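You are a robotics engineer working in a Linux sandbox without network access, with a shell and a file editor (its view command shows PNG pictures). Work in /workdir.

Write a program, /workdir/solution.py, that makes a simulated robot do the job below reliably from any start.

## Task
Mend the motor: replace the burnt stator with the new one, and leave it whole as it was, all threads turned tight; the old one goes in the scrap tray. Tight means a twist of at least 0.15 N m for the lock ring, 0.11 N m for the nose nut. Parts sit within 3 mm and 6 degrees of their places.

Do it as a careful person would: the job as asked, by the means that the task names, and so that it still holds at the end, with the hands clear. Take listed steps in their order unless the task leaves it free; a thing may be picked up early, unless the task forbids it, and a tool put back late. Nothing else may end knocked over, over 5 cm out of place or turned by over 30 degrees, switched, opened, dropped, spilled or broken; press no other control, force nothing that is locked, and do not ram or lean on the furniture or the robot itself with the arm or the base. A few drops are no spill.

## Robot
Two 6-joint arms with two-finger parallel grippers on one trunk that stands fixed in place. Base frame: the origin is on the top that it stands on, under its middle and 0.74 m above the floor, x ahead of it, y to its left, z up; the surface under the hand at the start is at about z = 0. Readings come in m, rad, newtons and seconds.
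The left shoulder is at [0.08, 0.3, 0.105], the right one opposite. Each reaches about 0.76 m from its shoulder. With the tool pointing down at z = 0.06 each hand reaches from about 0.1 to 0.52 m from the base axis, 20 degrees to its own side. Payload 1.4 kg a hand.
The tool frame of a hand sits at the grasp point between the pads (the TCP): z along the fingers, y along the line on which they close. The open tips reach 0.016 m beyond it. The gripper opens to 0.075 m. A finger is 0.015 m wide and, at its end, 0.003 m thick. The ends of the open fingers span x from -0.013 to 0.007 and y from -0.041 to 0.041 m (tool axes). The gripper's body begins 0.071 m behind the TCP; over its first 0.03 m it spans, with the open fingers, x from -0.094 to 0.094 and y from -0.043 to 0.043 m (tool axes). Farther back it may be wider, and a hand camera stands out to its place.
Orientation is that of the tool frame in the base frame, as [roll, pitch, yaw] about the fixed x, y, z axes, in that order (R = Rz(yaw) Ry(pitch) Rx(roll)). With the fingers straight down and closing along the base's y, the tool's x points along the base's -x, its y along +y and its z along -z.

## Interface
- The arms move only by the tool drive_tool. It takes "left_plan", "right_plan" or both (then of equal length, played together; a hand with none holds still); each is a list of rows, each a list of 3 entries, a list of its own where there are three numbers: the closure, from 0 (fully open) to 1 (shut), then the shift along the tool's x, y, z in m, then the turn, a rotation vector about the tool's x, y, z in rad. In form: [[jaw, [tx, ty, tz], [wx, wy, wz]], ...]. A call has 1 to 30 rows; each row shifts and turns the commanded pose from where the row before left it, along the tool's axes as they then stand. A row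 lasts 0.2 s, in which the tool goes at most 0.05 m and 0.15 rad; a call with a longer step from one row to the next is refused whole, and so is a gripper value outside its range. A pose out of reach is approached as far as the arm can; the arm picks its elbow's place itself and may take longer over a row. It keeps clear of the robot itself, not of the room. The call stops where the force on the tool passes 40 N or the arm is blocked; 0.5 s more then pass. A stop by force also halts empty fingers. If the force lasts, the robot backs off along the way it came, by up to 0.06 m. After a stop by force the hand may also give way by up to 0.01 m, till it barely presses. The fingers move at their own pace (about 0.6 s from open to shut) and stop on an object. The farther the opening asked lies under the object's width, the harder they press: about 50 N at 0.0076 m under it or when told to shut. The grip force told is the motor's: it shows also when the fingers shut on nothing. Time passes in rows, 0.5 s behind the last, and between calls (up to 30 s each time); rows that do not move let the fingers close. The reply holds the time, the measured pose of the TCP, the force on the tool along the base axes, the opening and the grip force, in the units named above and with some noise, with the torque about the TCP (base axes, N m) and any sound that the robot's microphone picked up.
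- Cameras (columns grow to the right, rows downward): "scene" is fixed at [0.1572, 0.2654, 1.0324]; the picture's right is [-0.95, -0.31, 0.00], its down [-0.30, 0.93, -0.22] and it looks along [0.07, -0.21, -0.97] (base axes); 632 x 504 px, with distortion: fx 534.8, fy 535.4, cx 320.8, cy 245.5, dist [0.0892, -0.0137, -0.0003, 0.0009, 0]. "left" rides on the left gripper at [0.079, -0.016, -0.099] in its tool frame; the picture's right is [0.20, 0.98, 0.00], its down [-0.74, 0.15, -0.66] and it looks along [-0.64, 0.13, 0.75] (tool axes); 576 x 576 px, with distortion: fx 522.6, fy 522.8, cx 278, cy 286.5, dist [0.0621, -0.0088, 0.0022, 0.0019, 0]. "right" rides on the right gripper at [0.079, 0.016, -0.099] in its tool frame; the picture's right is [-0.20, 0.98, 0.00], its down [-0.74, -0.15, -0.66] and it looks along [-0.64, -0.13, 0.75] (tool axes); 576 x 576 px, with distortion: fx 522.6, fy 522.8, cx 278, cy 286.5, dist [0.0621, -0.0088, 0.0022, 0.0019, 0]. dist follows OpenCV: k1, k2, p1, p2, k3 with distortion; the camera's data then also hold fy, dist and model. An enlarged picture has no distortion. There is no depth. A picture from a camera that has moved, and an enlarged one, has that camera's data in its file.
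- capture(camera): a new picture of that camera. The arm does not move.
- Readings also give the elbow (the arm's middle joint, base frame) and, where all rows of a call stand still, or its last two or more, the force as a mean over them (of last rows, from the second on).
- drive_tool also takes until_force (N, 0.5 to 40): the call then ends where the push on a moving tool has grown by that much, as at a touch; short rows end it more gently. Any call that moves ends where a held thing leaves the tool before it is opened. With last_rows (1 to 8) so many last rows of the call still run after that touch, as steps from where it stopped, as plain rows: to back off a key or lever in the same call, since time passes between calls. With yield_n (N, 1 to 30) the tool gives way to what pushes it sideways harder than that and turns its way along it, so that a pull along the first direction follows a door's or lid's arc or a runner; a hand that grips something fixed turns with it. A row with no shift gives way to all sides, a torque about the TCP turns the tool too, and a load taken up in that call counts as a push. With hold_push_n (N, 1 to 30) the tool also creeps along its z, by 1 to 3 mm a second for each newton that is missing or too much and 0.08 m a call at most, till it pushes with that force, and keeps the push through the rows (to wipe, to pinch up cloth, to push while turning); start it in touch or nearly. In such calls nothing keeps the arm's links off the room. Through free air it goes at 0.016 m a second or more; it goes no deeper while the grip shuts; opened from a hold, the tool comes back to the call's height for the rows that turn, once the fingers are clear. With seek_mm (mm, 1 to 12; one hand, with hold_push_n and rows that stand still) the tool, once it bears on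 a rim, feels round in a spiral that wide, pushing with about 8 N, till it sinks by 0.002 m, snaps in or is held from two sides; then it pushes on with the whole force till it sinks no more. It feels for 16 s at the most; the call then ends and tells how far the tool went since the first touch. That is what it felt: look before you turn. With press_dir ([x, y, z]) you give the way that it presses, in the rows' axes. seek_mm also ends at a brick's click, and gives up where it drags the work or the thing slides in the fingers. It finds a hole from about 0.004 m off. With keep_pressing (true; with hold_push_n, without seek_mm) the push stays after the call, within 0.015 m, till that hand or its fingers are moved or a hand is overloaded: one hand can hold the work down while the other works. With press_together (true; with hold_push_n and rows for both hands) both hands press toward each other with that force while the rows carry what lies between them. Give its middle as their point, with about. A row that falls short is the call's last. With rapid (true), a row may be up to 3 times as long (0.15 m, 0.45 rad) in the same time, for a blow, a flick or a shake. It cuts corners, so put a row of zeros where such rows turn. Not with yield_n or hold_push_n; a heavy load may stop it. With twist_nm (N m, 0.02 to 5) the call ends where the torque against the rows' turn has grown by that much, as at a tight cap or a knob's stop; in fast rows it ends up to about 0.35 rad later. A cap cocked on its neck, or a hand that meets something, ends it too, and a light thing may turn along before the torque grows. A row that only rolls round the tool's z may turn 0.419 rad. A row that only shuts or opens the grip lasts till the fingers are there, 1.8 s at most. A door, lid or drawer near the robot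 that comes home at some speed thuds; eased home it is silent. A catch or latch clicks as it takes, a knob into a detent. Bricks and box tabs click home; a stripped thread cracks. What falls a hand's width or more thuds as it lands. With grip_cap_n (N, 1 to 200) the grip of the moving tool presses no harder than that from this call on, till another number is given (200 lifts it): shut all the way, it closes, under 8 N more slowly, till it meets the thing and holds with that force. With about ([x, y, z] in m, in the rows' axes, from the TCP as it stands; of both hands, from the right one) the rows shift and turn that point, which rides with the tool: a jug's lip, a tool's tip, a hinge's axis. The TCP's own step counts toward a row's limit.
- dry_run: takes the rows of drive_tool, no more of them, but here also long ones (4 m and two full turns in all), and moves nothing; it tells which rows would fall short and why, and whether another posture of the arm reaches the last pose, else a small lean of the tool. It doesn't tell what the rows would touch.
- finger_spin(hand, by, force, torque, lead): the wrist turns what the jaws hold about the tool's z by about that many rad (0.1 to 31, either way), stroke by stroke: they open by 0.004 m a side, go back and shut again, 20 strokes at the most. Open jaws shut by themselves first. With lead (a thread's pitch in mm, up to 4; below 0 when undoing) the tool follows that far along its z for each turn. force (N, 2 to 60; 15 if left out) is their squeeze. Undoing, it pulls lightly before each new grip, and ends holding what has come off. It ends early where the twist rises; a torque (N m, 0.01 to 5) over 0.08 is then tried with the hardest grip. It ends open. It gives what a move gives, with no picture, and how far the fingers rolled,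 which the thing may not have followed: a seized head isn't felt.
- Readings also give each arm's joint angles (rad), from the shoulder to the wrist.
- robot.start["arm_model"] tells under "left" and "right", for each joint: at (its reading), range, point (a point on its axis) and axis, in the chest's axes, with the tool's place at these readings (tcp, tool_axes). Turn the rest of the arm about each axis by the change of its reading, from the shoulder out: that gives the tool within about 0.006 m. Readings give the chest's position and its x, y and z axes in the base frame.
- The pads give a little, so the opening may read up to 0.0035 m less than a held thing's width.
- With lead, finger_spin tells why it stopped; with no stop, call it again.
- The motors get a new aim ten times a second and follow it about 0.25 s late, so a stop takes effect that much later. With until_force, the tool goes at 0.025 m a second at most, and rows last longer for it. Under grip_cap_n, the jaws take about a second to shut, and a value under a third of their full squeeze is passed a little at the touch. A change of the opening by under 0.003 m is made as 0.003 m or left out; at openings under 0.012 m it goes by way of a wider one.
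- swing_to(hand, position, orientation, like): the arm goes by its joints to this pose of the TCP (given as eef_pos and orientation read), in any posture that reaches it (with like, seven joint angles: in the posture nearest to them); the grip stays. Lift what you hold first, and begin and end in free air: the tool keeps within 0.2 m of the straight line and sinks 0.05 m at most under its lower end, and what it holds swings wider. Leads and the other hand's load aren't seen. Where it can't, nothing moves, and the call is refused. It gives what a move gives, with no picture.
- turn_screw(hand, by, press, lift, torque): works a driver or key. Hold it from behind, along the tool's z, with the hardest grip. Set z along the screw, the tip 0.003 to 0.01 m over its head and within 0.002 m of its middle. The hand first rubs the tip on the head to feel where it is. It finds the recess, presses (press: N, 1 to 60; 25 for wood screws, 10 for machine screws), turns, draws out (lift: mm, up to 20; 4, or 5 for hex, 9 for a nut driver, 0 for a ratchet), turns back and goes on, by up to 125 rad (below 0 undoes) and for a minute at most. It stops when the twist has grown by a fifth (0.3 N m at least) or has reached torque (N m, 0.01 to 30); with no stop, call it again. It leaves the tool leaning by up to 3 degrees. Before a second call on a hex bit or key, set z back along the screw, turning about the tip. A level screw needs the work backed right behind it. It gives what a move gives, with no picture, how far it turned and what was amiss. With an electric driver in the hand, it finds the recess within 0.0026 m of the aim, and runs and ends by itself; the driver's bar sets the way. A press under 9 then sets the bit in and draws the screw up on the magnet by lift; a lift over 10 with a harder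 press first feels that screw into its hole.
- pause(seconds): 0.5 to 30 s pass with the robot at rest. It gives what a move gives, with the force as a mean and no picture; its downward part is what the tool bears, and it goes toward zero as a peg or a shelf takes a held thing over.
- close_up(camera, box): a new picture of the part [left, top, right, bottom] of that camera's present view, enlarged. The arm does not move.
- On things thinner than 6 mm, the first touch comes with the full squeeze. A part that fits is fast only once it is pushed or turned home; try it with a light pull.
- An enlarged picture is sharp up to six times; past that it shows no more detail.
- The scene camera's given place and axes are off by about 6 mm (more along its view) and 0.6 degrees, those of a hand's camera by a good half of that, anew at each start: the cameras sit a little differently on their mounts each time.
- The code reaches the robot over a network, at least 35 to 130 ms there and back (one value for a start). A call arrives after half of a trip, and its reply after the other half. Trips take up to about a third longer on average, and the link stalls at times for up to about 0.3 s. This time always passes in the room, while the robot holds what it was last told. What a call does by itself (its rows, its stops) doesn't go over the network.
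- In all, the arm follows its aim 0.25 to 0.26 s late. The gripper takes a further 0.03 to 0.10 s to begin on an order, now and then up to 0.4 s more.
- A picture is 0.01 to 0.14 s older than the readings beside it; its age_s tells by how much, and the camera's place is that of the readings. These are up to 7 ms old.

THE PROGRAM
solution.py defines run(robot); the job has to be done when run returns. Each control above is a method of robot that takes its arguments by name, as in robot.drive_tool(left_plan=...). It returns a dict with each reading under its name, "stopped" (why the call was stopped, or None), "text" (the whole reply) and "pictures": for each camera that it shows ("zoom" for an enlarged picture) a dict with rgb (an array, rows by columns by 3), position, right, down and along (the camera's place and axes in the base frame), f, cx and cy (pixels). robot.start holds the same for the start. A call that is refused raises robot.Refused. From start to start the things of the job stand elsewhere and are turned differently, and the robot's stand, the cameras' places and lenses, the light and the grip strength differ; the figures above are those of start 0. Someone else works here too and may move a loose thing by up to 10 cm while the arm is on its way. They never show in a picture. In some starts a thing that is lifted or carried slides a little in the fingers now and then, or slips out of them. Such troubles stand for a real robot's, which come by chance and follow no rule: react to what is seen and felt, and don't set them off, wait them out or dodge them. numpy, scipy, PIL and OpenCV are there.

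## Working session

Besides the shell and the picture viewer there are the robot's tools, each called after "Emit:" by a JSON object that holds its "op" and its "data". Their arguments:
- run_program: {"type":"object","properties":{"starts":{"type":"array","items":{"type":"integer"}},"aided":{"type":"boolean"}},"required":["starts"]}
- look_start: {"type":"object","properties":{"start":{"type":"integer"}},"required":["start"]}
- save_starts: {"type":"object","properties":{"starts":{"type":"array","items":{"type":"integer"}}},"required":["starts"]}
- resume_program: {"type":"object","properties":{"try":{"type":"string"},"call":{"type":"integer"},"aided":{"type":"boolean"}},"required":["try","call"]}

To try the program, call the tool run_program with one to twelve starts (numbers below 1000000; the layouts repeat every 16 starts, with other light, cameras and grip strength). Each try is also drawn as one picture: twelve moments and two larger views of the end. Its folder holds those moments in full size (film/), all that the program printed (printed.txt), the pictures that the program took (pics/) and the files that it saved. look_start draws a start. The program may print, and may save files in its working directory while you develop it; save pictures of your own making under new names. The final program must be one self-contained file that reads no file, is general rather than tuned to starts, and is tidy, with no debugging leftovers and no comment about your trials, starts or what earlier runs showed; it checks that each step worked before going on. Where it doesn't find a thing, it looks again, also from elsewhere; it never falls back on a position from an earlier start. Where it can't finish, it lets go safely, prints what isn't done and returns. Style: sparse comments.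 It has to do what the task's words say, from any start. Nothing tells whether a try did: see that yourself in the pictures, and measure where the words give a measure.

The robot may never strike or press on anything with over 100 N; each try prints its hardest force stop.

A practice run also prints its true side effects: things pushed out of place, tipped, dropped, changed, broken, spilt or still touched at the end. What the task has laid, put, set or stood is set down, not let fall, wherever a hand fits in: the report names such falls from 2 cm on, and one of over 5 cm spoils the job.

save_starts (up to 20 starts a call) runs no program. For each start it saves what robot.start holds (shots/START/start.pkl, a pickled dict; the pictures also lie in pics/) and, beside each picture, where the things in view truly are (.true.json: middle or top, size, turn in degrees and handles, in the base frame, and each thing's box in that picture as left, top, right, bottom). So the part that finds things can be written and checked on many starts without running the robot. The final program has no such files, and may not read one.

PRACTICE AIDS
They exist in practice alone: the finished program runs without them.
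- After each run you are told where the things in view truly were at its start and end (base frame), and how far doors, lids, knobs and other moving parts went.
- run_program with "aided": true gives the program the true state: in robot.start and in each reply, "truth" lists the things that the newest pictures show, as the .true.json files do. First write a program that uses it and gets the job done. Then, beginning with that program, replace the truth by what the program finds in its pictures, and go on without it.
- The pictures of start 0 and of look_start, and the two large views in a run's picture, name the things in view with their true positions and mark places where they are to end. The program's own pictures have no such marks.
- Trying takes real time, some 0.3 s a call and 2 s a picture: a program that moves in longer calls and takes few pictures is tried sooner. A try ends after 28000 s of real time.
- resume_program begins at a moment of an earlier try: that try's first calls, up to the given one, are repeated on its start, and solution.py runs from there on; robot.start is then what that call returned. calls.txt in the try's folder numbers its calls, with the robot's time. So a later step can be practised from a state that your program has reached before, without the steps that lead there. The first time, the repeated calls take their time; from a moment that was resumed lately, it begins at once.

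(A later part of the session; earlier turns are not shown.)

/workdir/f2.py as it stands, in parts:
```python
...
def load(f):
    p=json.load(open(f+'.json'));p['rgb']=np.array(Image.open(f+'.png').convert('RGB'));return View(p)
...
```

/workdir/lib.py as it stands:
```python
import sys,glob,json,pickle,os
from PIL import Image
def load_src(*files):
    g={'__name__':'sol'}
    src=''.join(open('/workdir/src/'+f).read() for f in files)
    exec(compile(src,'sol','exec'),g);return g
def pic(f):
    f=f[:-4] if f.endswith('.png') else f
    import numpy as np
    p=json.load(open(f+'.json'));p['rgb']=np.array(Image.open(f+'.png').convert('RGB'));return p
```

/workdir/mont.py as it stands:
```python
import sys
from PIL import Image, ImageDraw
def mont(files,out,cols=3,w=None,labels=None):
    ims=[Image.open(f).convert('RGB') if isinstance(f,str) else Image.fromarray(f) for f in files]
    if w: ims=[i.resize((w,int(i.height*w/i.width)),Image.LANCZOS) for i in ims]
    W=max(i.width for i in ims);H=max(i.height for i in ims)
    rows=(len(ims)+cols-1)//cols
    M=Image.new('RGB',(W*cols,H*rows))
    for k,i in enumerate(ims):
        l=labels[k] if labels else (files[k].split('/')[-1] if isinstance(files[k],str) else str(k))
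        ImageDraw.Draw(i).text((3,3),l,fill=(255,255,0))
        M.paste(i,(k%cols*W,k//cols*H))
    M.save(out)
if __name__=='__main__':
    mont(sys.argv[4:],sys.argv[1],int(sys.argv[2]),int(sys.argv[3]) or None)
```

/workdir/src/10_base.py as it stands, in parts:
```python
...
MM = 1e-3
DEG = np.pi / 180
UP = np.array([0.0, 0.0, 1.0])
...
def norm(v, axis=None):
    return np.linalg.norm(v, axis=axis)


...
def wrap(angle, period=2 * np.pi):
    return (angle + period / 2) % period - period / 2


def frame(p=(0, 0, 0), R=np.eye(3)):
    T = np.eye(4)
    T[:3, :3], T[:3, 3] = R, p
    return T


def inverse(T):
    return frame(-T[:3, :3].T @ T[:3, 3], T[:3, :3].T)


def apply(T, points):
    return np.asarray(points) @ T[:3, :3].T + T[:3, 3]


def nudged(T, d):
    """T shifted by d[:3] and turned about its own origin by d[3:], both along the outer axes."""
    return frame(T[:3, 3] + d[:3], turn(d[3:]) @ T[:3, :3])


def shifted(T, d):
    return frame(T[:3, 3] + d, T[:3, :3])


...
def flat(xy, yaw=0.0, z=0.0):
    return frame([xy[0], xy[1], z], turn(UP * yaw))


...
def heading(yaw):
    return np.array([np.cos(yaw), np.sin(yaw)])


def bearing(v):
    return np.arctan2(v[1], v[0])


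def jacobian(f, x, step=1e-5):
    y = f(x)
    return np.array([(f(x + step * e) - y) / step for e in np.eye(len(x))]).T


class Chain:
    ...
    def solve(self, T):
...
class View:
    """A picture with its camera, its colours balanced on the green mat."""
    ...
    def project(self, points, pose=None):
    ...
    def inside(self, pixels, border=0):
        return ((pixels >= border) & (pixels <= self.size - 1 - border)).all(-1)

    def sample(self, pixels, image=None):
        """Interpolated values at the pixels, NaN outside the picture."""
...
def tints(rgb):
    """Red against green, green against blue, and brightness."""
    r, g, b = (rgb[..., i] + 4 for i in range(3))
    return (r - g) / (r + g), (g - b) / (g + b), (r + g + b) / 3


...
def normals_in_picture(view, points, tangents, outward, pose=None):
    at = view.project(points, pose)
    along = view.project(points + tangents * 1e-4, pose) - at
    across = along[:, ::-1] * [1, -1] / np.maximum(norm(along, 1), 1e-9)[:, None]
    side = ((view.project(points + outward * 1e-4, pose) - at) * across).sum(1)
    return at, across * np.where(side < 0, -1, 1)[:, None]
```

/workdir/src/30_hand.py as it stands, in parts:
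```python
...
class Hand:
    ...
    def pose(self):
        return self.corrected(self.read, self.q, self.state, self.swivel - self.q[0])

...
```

Emit:
{"op": "run_program", "data": {"starts": [14], "aided": true}}

```text
start 14: the program ran to its end; ended at 15 s after 155 calls; force stops 0; side effects: none; picture: runs/017_start14/film.png
truly, at the start (base frame, m): new stator middle [0.071, 0.055, 0.007], turned 179.0 degrees; rotor bell middle [0.325, 0.17, 0.041], turned -135.0 degrees; long propeller middle [0.325, 0.17, 0.065], turned -135.0 degrees; propeller washer middle [0.325, 0.17, 0.074], turned -135.0 degrees; nose nut middle [0.325, 0.17, 0.091], turned -135.0 degrees; scrap tray top [0.219, -0.049, 0.004], turned -135.0 degrees; scrap tray middle [0.219, -0.049, 0.013], turned -135.0 degrees; leaflet middle [0.603, 0.03, 0.133], turned -148.0 degrees
truly, at the end (base frame, m): new stator middle [0.071, 0.055, 0.007], turned 179.0 degrees; rotor bell middle [0.325, 0.17, 0.041], turned -135.0 degrees; long propeller middle [0.325, 0.17, 0.065], turned -135.0 degrees; propeller washer middle [0.325, 0.17, 0.074], turned -135.0 degrees; nose nut middle [0.325, 0.17, 0.091], turned -135.0 degrees; scrap tray top [0.219, -0.049, 0.004], turned -135.0 degrees; scrap tray middle [0.219, -0.049, 0.013], turned -135.0 degrees; leaflet middle [0.603, 0.03, 0.133], turned -148.0 degrees
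```

```bash
cd /workdir && cut -c1-300 runs/017_start14/say.txt; python3 mont.py tmp/m.png 3 600 shots/14/pics/000_scene.png shots/30/pics/000_scene.png shots/7/pics/000_scene.png shots/3/pics/000_scene.png shots/10/pics/000_scene.png shots/21/pics/000_scene.png
```

```text
#0 ['stopped', 'text', 'every row is in reach', 'truth', 'pictures'] every row is in reach
#0 L14 lean -0.70 224444443---3333oooOO
#0 L14 lean -0.45 2244444444433333oOOOO
#0 L14 lean -0.22 2244444444445555oOOOO
#0 L14 lean  0.00 22444444444455555O544
#0 L14 lean  0.20 223455544445555555o44
#0 L14 lean  0.40 -235OOOO5555555555O4-
#0 L14 lean  0.60 --3oOOOOO5555554554--
#0 L14 lean  0.75 --oooOOO55555554444--
#0 real 39 calls 0
```

View /workdir/tmp/m.png

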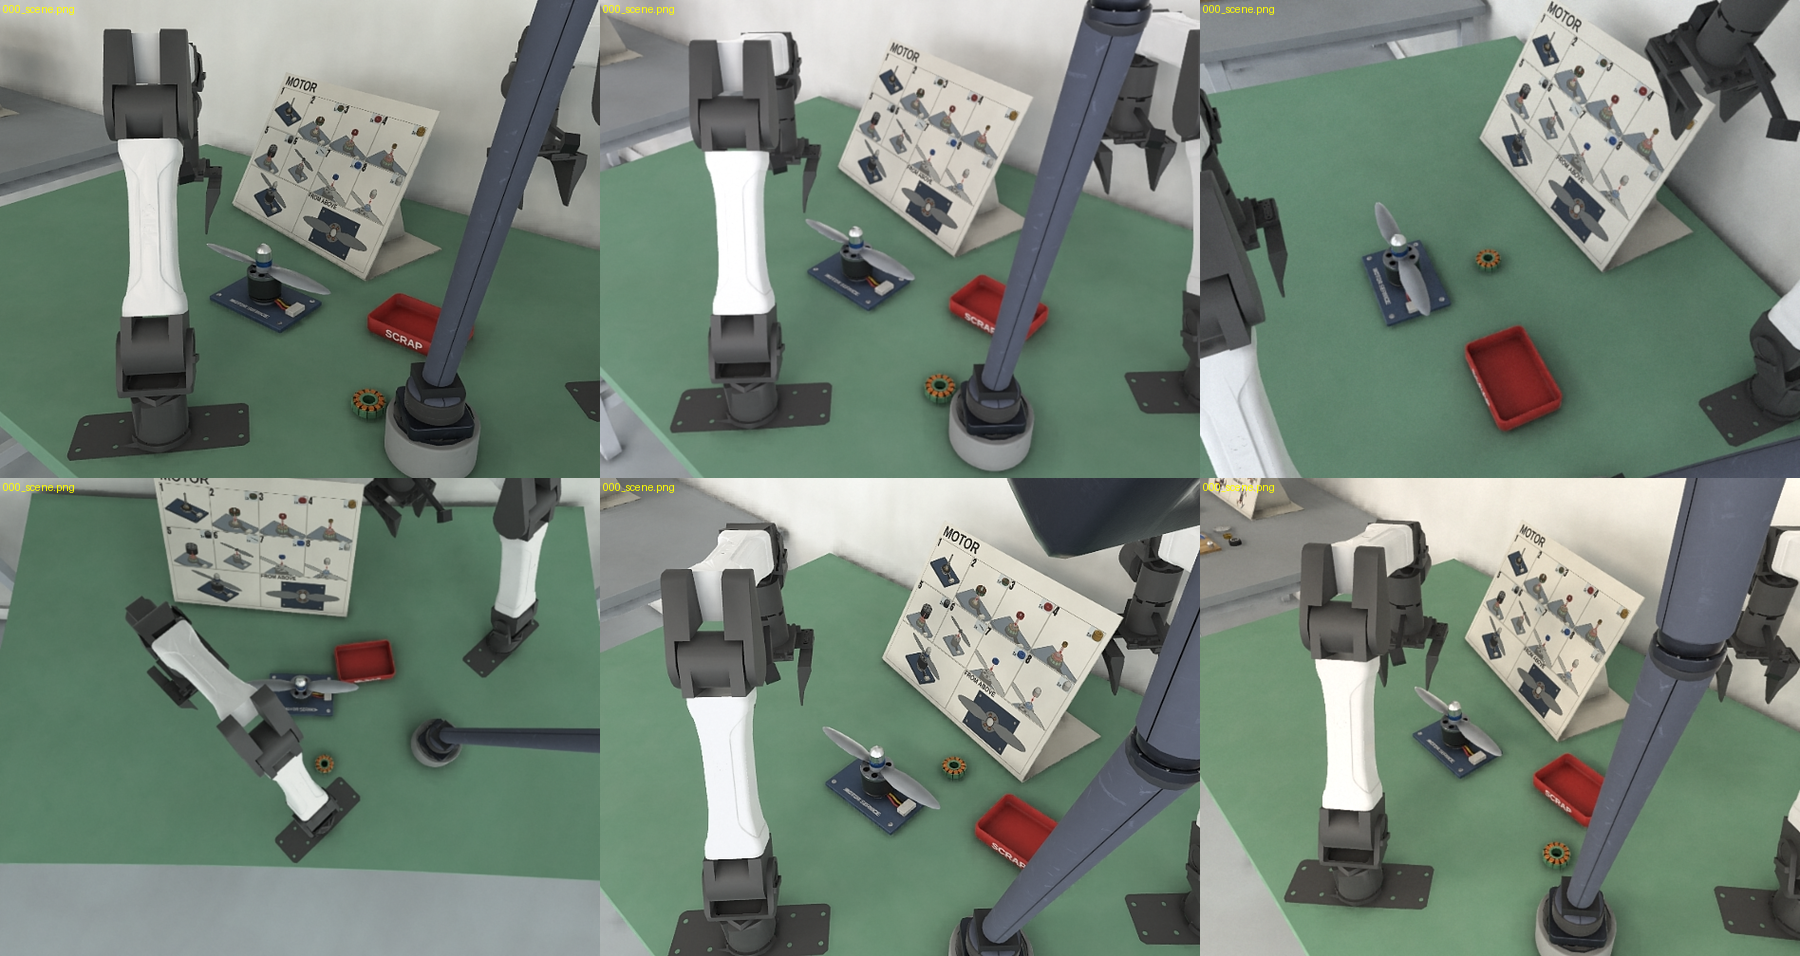

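```bash
cd /workdir && cat > src/25_parts.py <<'EOF'


# ---------------------------------------------------------------- the loose parts

class Kind:
    """A part that is round about its z axis. Its section is given in mm, from the foot of the bore outward."""

    def __init__(self, name, seat, section, circles, colour):
        self.name, self.seat, self.colour = name, seat * MM, colour
        self.section = np.array(section, float) * MM
        self.circles = np.array(circles, float) * MM
        self.radius, self.height = self.section.max(0)
        self.solid = np.zeros((400, 400), np.uint8)
        cv2.fillPoly(self.solid, [np.round(self.section * 1e4).astype(np.int32) + 1], 1)
        self.solid = cv2.erode(self.solid, np.ones((3, 3), np.uint8))

    def contour(self, eye):
        """Points and tangents of the edges that show from eye, all in the part's frame."""
        points, tangents = [], []
        for r, z in self.circles:
            angles = np.linspace(0, 2 * np.pi, int(np.clip(r / MM * 4, 24, 60)), endpoint=False)
            out = np.c_[heading(angles).T, 0 * angles]
            points.append(out * r + UP * z)
            tangents.append(np.cross(UP, out))
        for a, b in zip(self.section, self.section[1:]):
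            (dr, dz), count = b - a, int(norm(b - a) / (1.5 * MM))
            cosine = (dz * a[0] + dr * (eye[2] - a[1])) / (dz * norm(eye[:2]) + 1e-12)
            if dz > 0 and count and abs(cosine) < 1:
                r, z = (a + (b - a) * ((np.arange(count) + 0.5) / count)[:, None]).T
                for side in (-1, 1):
                    out = np.r_[heading(bearing(eye) + side * np.arccos(cosine)), 0]
                    points.append(out * r[:, None] + UP * z[:, None])
                    tangents.append(np.tile((out * dr + UP * dz) / norm(b - a), (count, 1)))
        points, tangents = np.vstack(points), np.vstack(tangents)
        sight = (eye - points) / norm(eye - points, 1)[:, None]
        way = points + sight * np.geomspace(0.5 * MM, 0.06, 40)[:, None, None]
        r, z = (np.clip(v * 1e4 + 1.5, 0, 399).astype(int) for v in (norm(way[..., :2], 2), way[..., 2]))
        shows = ~self.solid[z, r].any(0)
        return points[shows], tangents[shows]


def collar(name, seat, bore, radius, height, colour, edge=0.5):
    """A plain ring with a bevelled bore."""
    r, R, h, e = bore, radius, height, edge
    section = [(r, 1), (r + 1, 0), (R - e, 0), (R, e), (R, h - e), (R - e, h), (r + 1, h), (r, h - 1)]
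    return Kind(name, seat, section, section, colour)


def is_copper(rgb):
    rg, gb, level = tints(rgb)
    return (rg > 0.14) & (gb > 0.15) & (level > 45)


def is_brass(rgb):
    rg, gb, _ = tints(rgb)
    return (rg > -0.03) & (rg < 0.2) & (gb > 0.28)


def is_red(rgb):
    rg, gb, _ = tints(rgb)
    return (rg > 0.3) & (gb < 0.15)


def is_blue(rgb):
    return tints(rgb)[1] < -0.18


def is_grey(rgb):
    rg, gb, level = tints(rgb)
    return (abs(rg) < 0.05) & (abs(gb) < 0.05) & (level > 95)


def is_dark(rgb):
    rg, gb, level = tints(rgb)
    return (rg < 0.12) & (gb > -0.08) & (level < 70)


DOME = [(11.5 * np.cos(a) ** 1.0, 14 + 11 * np.sin(a)) for a in np.linspace(0, np.pi / 2, 9)]
STATOR = [(7.5, 1), (8.5, 0), (11, 0), (21, 2), (21, 12), (11, 13), (11, 14), (8.5, 14), (7.5, 13)]
STATOR_RIMS = [(7.5, 1), (7.5, 13), (8.5, 14), (11, 14), (8.5, 0), (11, 0), (21, 2), (21, 12)]
NUT = Kind('nose nut', 78, [(0, 12), (4, 12), (4, 1), (5, 0), (11.5, 0)] + DOME, [(4, 1), (5, 0), (11.5, 0), (11.5, 14)], is_grey)
WASHER = collar('propeller washer', 70, 4.4, 12.5, 8, is_blue)
PROPELLER = collar('long propeller', 60, 4.4, 12, 10, is_grey, 0.01)
BELL = Kind('rotor bell', 23.5, [(4.4, 31.5), (23, 31.5), (23, 0), (27, 0), (27, 36), (26.5, 36.5), (5.4, 36.5), (4.4, 35.5)],
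            [(4.4, 31.5), (23, 0), (27, 0), (27, 32), (27, 36), (26.5, 36.5), (5.4, 36.5), (4.4, 35.5)], is_dark)
SPACER = collar('brass spacer', 46, 4.4, 8, 9, is_brass, 0.3)
RING = collar('lock ring', 36, 7.4, 14, 9, is_red)
OLD = Kind('burnt stator', 22, STATOR, STATOR_RIMS, is_dark)
NEW = Kind('new stator', 22, STATOR, STATOR_RIMS, is_copper)

FINGER = [np.array(piece) * MM for piece in (
    [(x, y, z) for x, z, out in ((6.5, 16.5, 3.5), (-4.5, 16.5, 3.5), (7, 0, 5), (-18, 0, 5)) for y in (-0.3, out)],
    [(x, y, z) for x, z, out in ((7, 0, 5), (-18, 0, 5), (8, -62, 30), (-75, -62, 30)) for y in (-0.3, out)])]


def hand_mask(view, seat, width):
    """The pixels of a hand camera's picture that the gripper covers."""
    mask = np.zeros(view.size[::-1], np.uint8)
    pieces = [(piece + [0, width / 2, 0]) * [1, side, 1] for piece in FINGER for side in (-1, 1)]
    pieces.append(np.array([(x, y, z) for x in (-0.07, 0.012) for y in (-0.05, 0.05) for z in (-0.069, -0.08)]))
    for piece in pieces:
        cv2.fillConvexPoly(mask, cv2.convexHull(view.project(piece, seat).astype(np.int32)), 1)
    return mask > 0
EOF
cat > p1.py <<'EOF'
from lib import *
from mont import mont
G=load_src('10_base.py','20_plate.py','25_parts.py')
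globals().update({k:v for k,v in G.items() if k[0]!='_'})
np.set_printoptions(linewidth=220,suppress=True,formatter={'float':'{:6.2f}'.format})
KINDS={k.name:k for k in (NUT,WASHER,PROPELLER,BELL,SPACER,RING,OLD,NEW)}
def views(run):
    out=[]
    for d in pickle.load(open('runs/%s/views.pkl'%run,'rb')):
        P=d['pose']
        v=View(dict(rgb=d['rgb'],f=d['f'][0],fy=d['f'][1],cx=d['c'][0],cy=d['c'][1],dist=d['k'],position=P[:3,3],right=P[:3,0],down=P[:3,1],along=P[:3,2]),d['gain'])
        v.d=d;v.hidden=hand_mask(v,inverse(d['tool'])@P,d['width']);out.append(v)
    return out
def draw(v,kind=None,T=None,zoom=None):
    im=np.clip(v.rgb*1.2,0,255).astype(np.uint8).copy()
    im[v.hidden^ndimage.binary_erosion(v.hidden)]=(255,0,255)
    if kind is None:return im
    pts,_=kind.contour(apply(inverse(T),v.pose[:3,3]));px=v.project(apply(T,pts))
    c=(px.min(0)+px.max(0))/2;r=(px.max(0)-px.min(0)).max()*0.62;s=300/r
    im=cv2.warpAffine(im,np.array([[s,0,300-s*c[0]],[0,s,300-s*c[1]]]),(600,600),flags=cv2.INTER_CUBIC)
    for p in (px-c)*s+300:cv2.circle(im,tuple(np.round(p*8).astype(int)),10,(255,255,0),-1,cv2.LINE_AA,3)
    return im
if __name__=='__main__':
    V=views('013_start0');ims=[draw(V[i]) for i in(6,22,53)]
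    for i in (2,4,11,18,27,24,33,48,50):
        v=V[i];k=KINDS[v.d['name']];ims.append(draw(v,k,shifted(v.d['motor'],UP*k.seat)))
    mont(ims,'tmp/m.png',4,480)
EOF
python3 p1.py
```

```text
(no output)
```

View /workdir/tmp/m.png

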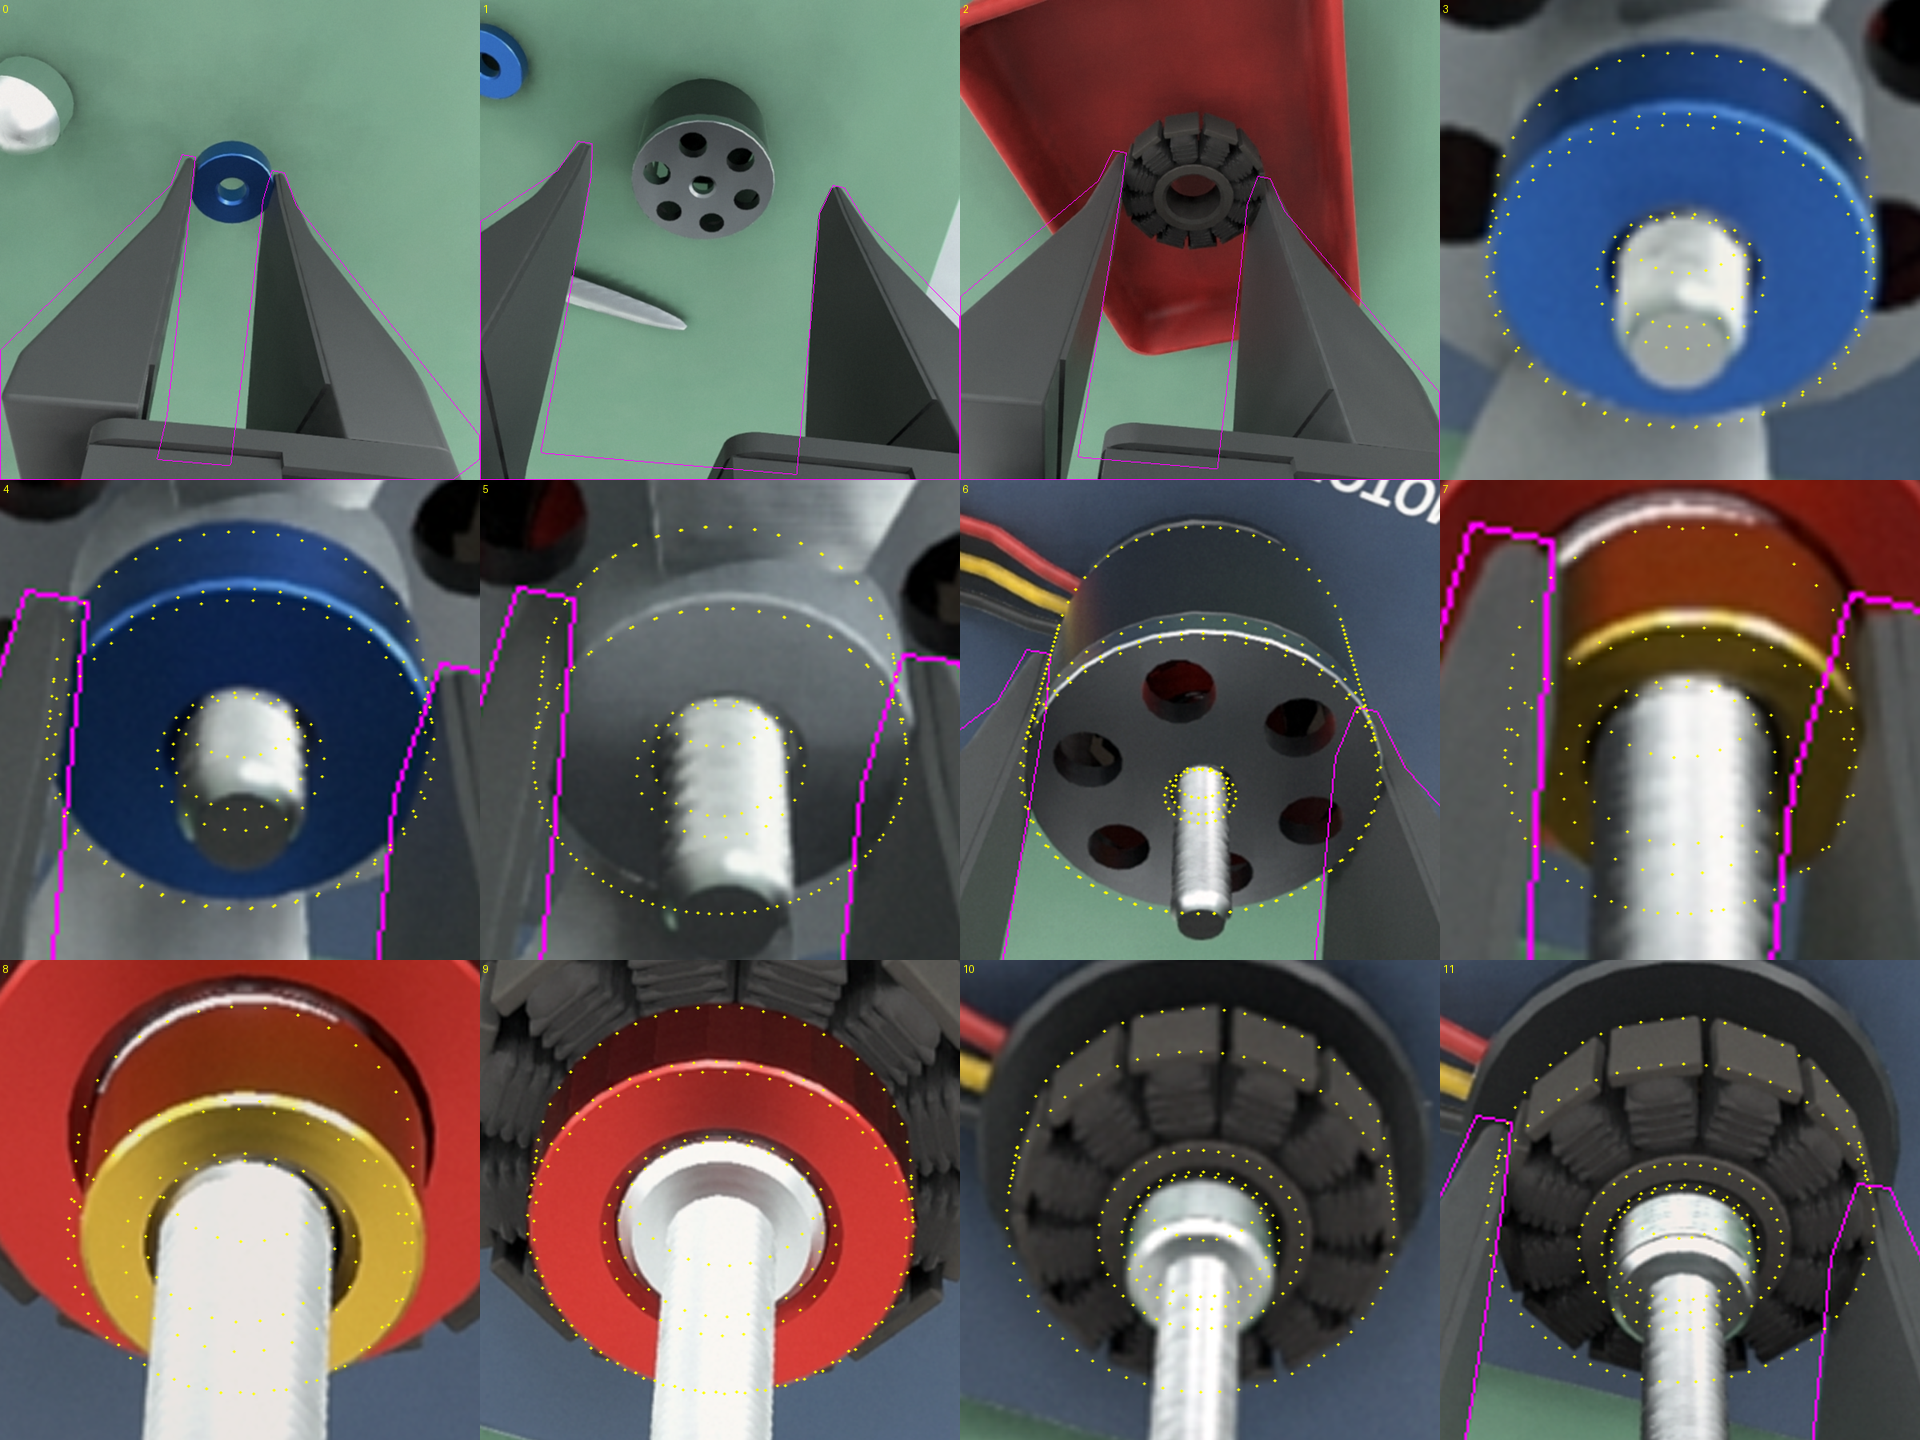

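```bash
cd /workdir && cat >> src/25_parts.py <<'EOF'


class Edges:
    """Colour edges of a view, for matching the parts' contours."""
    BINS, FAINT = 12, 0.035

    def __init__(self, view):
        self.view = view
        self.tone = cv2.GaussianBlur(np.log(view.rgb + 25), (0, 0), 0.7)
        gx, gy = (cv2.Sobel(self.tone, cv2.CV_32F, *order) / 8 for order in ((1, 0), (0, 1)))
        xx, yy, xy = (gx * gx).sum(2), (gy * gy).sum(2), (gx * gy).sum(2)
        strength = np.clip(np.sqrt(xx + yy) / self.FAINT - 0.3, 0, 1) * ~view.hidden
        angle = np.arctan2(2 * xy, xx - yy) / 2
        self.maps = [(strength * (abs(wrap(angle - i * np.pi / self.BINS, np.pi)) < 0.27)).astype(np.float32)
                     for i in range(self.BINS)]

    def contour(self, kind, pose):
        points, tangents = kind.contour(apply(inverse(pose), self.view.pose[:3, 3]))
        world, tangents = apply(pose, points), tangents @ pose[:3, :3].T
        at, across = normals_in_picture(self.view, world, tangents, tangents)
        return points, at, across

    def search(self, kind, pose, shifts, step):
        """The best of the shifted poses, and its score."""
        view = self.view
        points, _, across = (v[::2] for v in self.contour(kind, pose))
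        size = 2 * int(0.5 * step * view.f[0] / norm(pose[:3, 3] - view.pose[:3, 3])) + 1
        maps = np.array([cv2.blur(cv2.dilate(m, np.ones((size, size))), (3, 3)) for m in self.maps])
        pixels = view.project(apply(pose, points) + shifts[:, None])
        x, y = np.clip(np.round(pixels), 0, view.size - 1).astype(int).transpose(2, 0, 1)
        shows = view.inside(pixels) & ~view.hidden[y, x]
        bins = np.round(bearing(across.T) / np.pi * self.BINS).astype(int) % self.BINS
        scores = (maps[bins, y, x] * shows).sum(1) / np.maximum(shows.sum(1), 0.7 * len(points))
        return shifted(pose, shifts[scores.argmax()]), scores.max()

    def refine(self, kind, pose, spread, axes=np.eye(3)):
        """Fit the contour to the edges. spread bounds shift and turn along the axes. Gives pose and match."""
        view, d = self.view, np.zeros(6)
        scale = view.f[0] / norm(pose[:3, 3] - view.pose[:3, 3]) * MM

        def placed(d):
            return nudged(pose, np.r_[axes @ (d * spread)[:3], axes @ (d * spread)[3:]])

        for reach in np.maximum(np.array([1.2, 0.8, 0.5, 0.3, 0.3]) * scale, 1.2):
            points, at, across = self.contour(kind, placed(d))
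            steps = np.arange(-int(2 * reach) - 2, int(2 * reach) + 2.1) / 2
            line = at[:, None] + across[:, None] * steps[:, None]
            shows = view.sample(line[:, [0, len(steps) // 2, -1]], view.hidden).sum(1) == 0
            points, at, across, line = points[shows], at[shows], across[shows], line[shows]
            if len(points) < 20:
                return pose, 0.0
            tone = view.sample(line, self.tone)
            slope = norm(tone[:, 2:] - tone[:, :-2], 2)
            left, peak, right = slope[:, :-2], slope[:, 1:-1], slope[:, 2:]
            worth = np.minimum(peak / self.FAINT, 3) * (peak >= left) * (peak > right)
            pick = np.arange(len(points)), (worth * np.exp(-(steps[2:-2] / reach) ** 2)).argmax(1)
            bend = np.minimum(left + right - 2 * peak, -1e-9)[pick]
            found = at + across * (steps[2:-2][pick[1]] + np.clip((left - right)[pick] / bend / 4, -0.5, 0.5))[:, None]
            sure = np.clip(worth[pick] - 0.3, 0, 1)

            def misses(d):
                return ((view.project(apply(placed(d), points)) - found) * across).sum(1)

            for _ in range(2):
                miss, J = misses(d), jacobian(misses, d, 1e-3)
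                weight = sure / (1 + (miss / (0.4 * reach)) ** 2) / (0.4 * scale) ** 2
                d = d - np.linalg.solve((J.T * weight) @ J + np.eye(6), (J.T * weight) @ miss + d)
        close = abs(misses(d)) < max(0.8, 0.2 * scale)
        return placed(d), (sure * close).sum() / max(len(points), 0.6 * len(shows))


def lattice(u, v, reach, step):
    """Shifts in the plane of u and v."""
    grid = np.mgrid[-reach:reach + step / 2:step, -reach:reach + step / 2:step].reshape(2, -1).T
    return grid[norm(grid, 1) <= reach * 1.1] @ np.array([u, v], float)
EOF
sed -i 's/for z in (-0.069, -0.08)\]/for z in (-0.062, -0.08)]/' src/25_parts.py
cat > p2.py <<'EOF'
from p1 import *
import time
V=views('013_start0');ims=[]
X,Y,Z=np.eye(3)
depth={'propeller washer':19.5,'long propeller':18.5,'rotor bell':31.5,'brass spacer':18,'lock ring':21.5,'burnt stator':19.5}
for i in (5,6,7,12,13,14,19,20,21,28,44,45,46,51,53,54):
    v=V[i];k=KINDS[v.d['name']];tool=v.d['tool'];t=time.time();E=Edges(v)
    g=tool@frame([0,0,depth[k.name]*MM],np.diag([-1.,1,-1]))
    g,s=E.search(k,g,lattice(tool[:3,0],tool[:3,2],6*MM,MM),MM)
    T,q=E.refine(k,g,np.array([2*MM,0.5*MM,2*MM,0.01,0.03,1e-3]),tool[:3,:3])
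    L=inverse(tool)@T
    print(i,v.d['tag'],k.name[-6:],'%.2f %.2f'%(s,q),L[:3,3]*1e3,L[:2,2]/DEG,'%.2f s'%(time.time()-t))
    if i in(7,14,21,28,46,54):ims.append(draw(v,k,T))
for i in (0,1,8,15,22,47,59,60):
    v=V[i];k=KINDS[v.d['name']];t=time.time();E=Edges(v)
    c=np.array(v.d['truth'][k.name]['centre']);g=flat(c[:2])
    g,s=E.search(k,g,lattice(X,Y,15*MM,MM),MM)
    T,q=E.refine(k,g,np.array([3*MM,3*MM,2*MM,0.01,0.01,1e-3]))
    print(i,v.d['tag'],k.name[-6:],'%.2f %.2f'%(s,q),(T[:3,3]-c*[1,1,0])*1e3,T[:2,2]/DEG,'%.2f s'%(time.time()-t))
    if i in(0,1,15,22,59,60):ims.append(draw(v,k,T))
mont(ims,'tmp/m.png',4,480)
EOF
python3 p2.py
```

```text
5 lifted washer 0.96 0.84 [  0.50  -0.13  20.51] [  0.33  -0.10] 0.14 s
6 held washer 0.92 0.81 [  0.16   0.52  19.77] [ -0.33   0.12] 0.12 s
7 heldzoom washer 0.98 0.73 [  1.11   0.36  18.65] [ -1.26   0.06] 0.10 s
12 lifted peller 0.82 0.75 [  0.81  -0.01  19.93] [ -1.33   0.08] 0.10 s
13 held peller 0.82 0.68 [  1.46  -0.00  19.14] [ -1.48   0.03] 0.10 s
14 heldzoom peller 0.98 0.82 [  1.60   0.03  18.82] [  0.61  -0.02] 0.10 s
19 lifted r bell 0.81 0.73 [ -0.63   0.53  31.66] [  0.26  -0.24] 0.10 s
20 held r bell 0.89 0.80 [ -0.56   0.66  32.63] [  0.41  -0.34] 0.11 s
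21 heldzoom r bell 0.64 0.56 [  0.00   0.53  32.57] [  0.19  -0.04] 0.10 s
28 lifted spacer 0.87 0.65 [  0.73   0.57  18.03] [ -1.18   0.09] 0.10 s
44 lifted k ring 0.94 0.56 [  0.24  -0.42  22.46] [  0.48  -0.20] 0.10 s
45 held k ring 0.96 0.62 [  0.17   0.07  21.92] [ -0.11  -0.18] 0.11 s
46 heldzoom k ring 1.00 0.63 [  0.68   0.13  21.03] [ -0.24  -0.10] 0.12 s
51 lifted stator 0.80 0.50 [  1.14   0.63  19.16] [  1.08   0.08] 0.10 s
53 held stator 0.82 0.54 [  2.11   0.54  18.66] [  0.78   0.02] 0.10 s
54 heldzoom stator 0.84 0.56 [  1.69   0.59  19.27] [  0.86  -0.11] 0.11 s
0 parked se nut 0.97 0.91 [ -1.17  -3.03   0.07] [  0.11  -0.05] 0.09 s
1 zoom se nut 0.96 0.83 [ -1.09  -1.66   0.31] [  0.22  -0.05] 0.08 s
8 parked washer 0.96 0.68 [ -1.45  -2.77  -1.78] [  0.15  -0.01] 0.09 s
15 parked peller 0.89 0.72 [ -0.16  -4.13  -2.36] [ -0.04  -0.29] 0.11 s
22 parked r bell 0.86 0.73 [ -1.20  -2.92  -2.34] [  0.16  -0.20] 0.09 s
47 parked k ring 1.00 0.75 [ -3.35  -2.74  -0.92] [  0.02  -0.17] 0.09 s
59 parked stator 0.88 0.49 [  0.71  -2.32   0.33] [ -0.43   0.12] 0.09 s
60 zoom stator 0.94 0.53 [  1.02  -2.26   0.08] [ -0.01   0.20] 0.09 s
```

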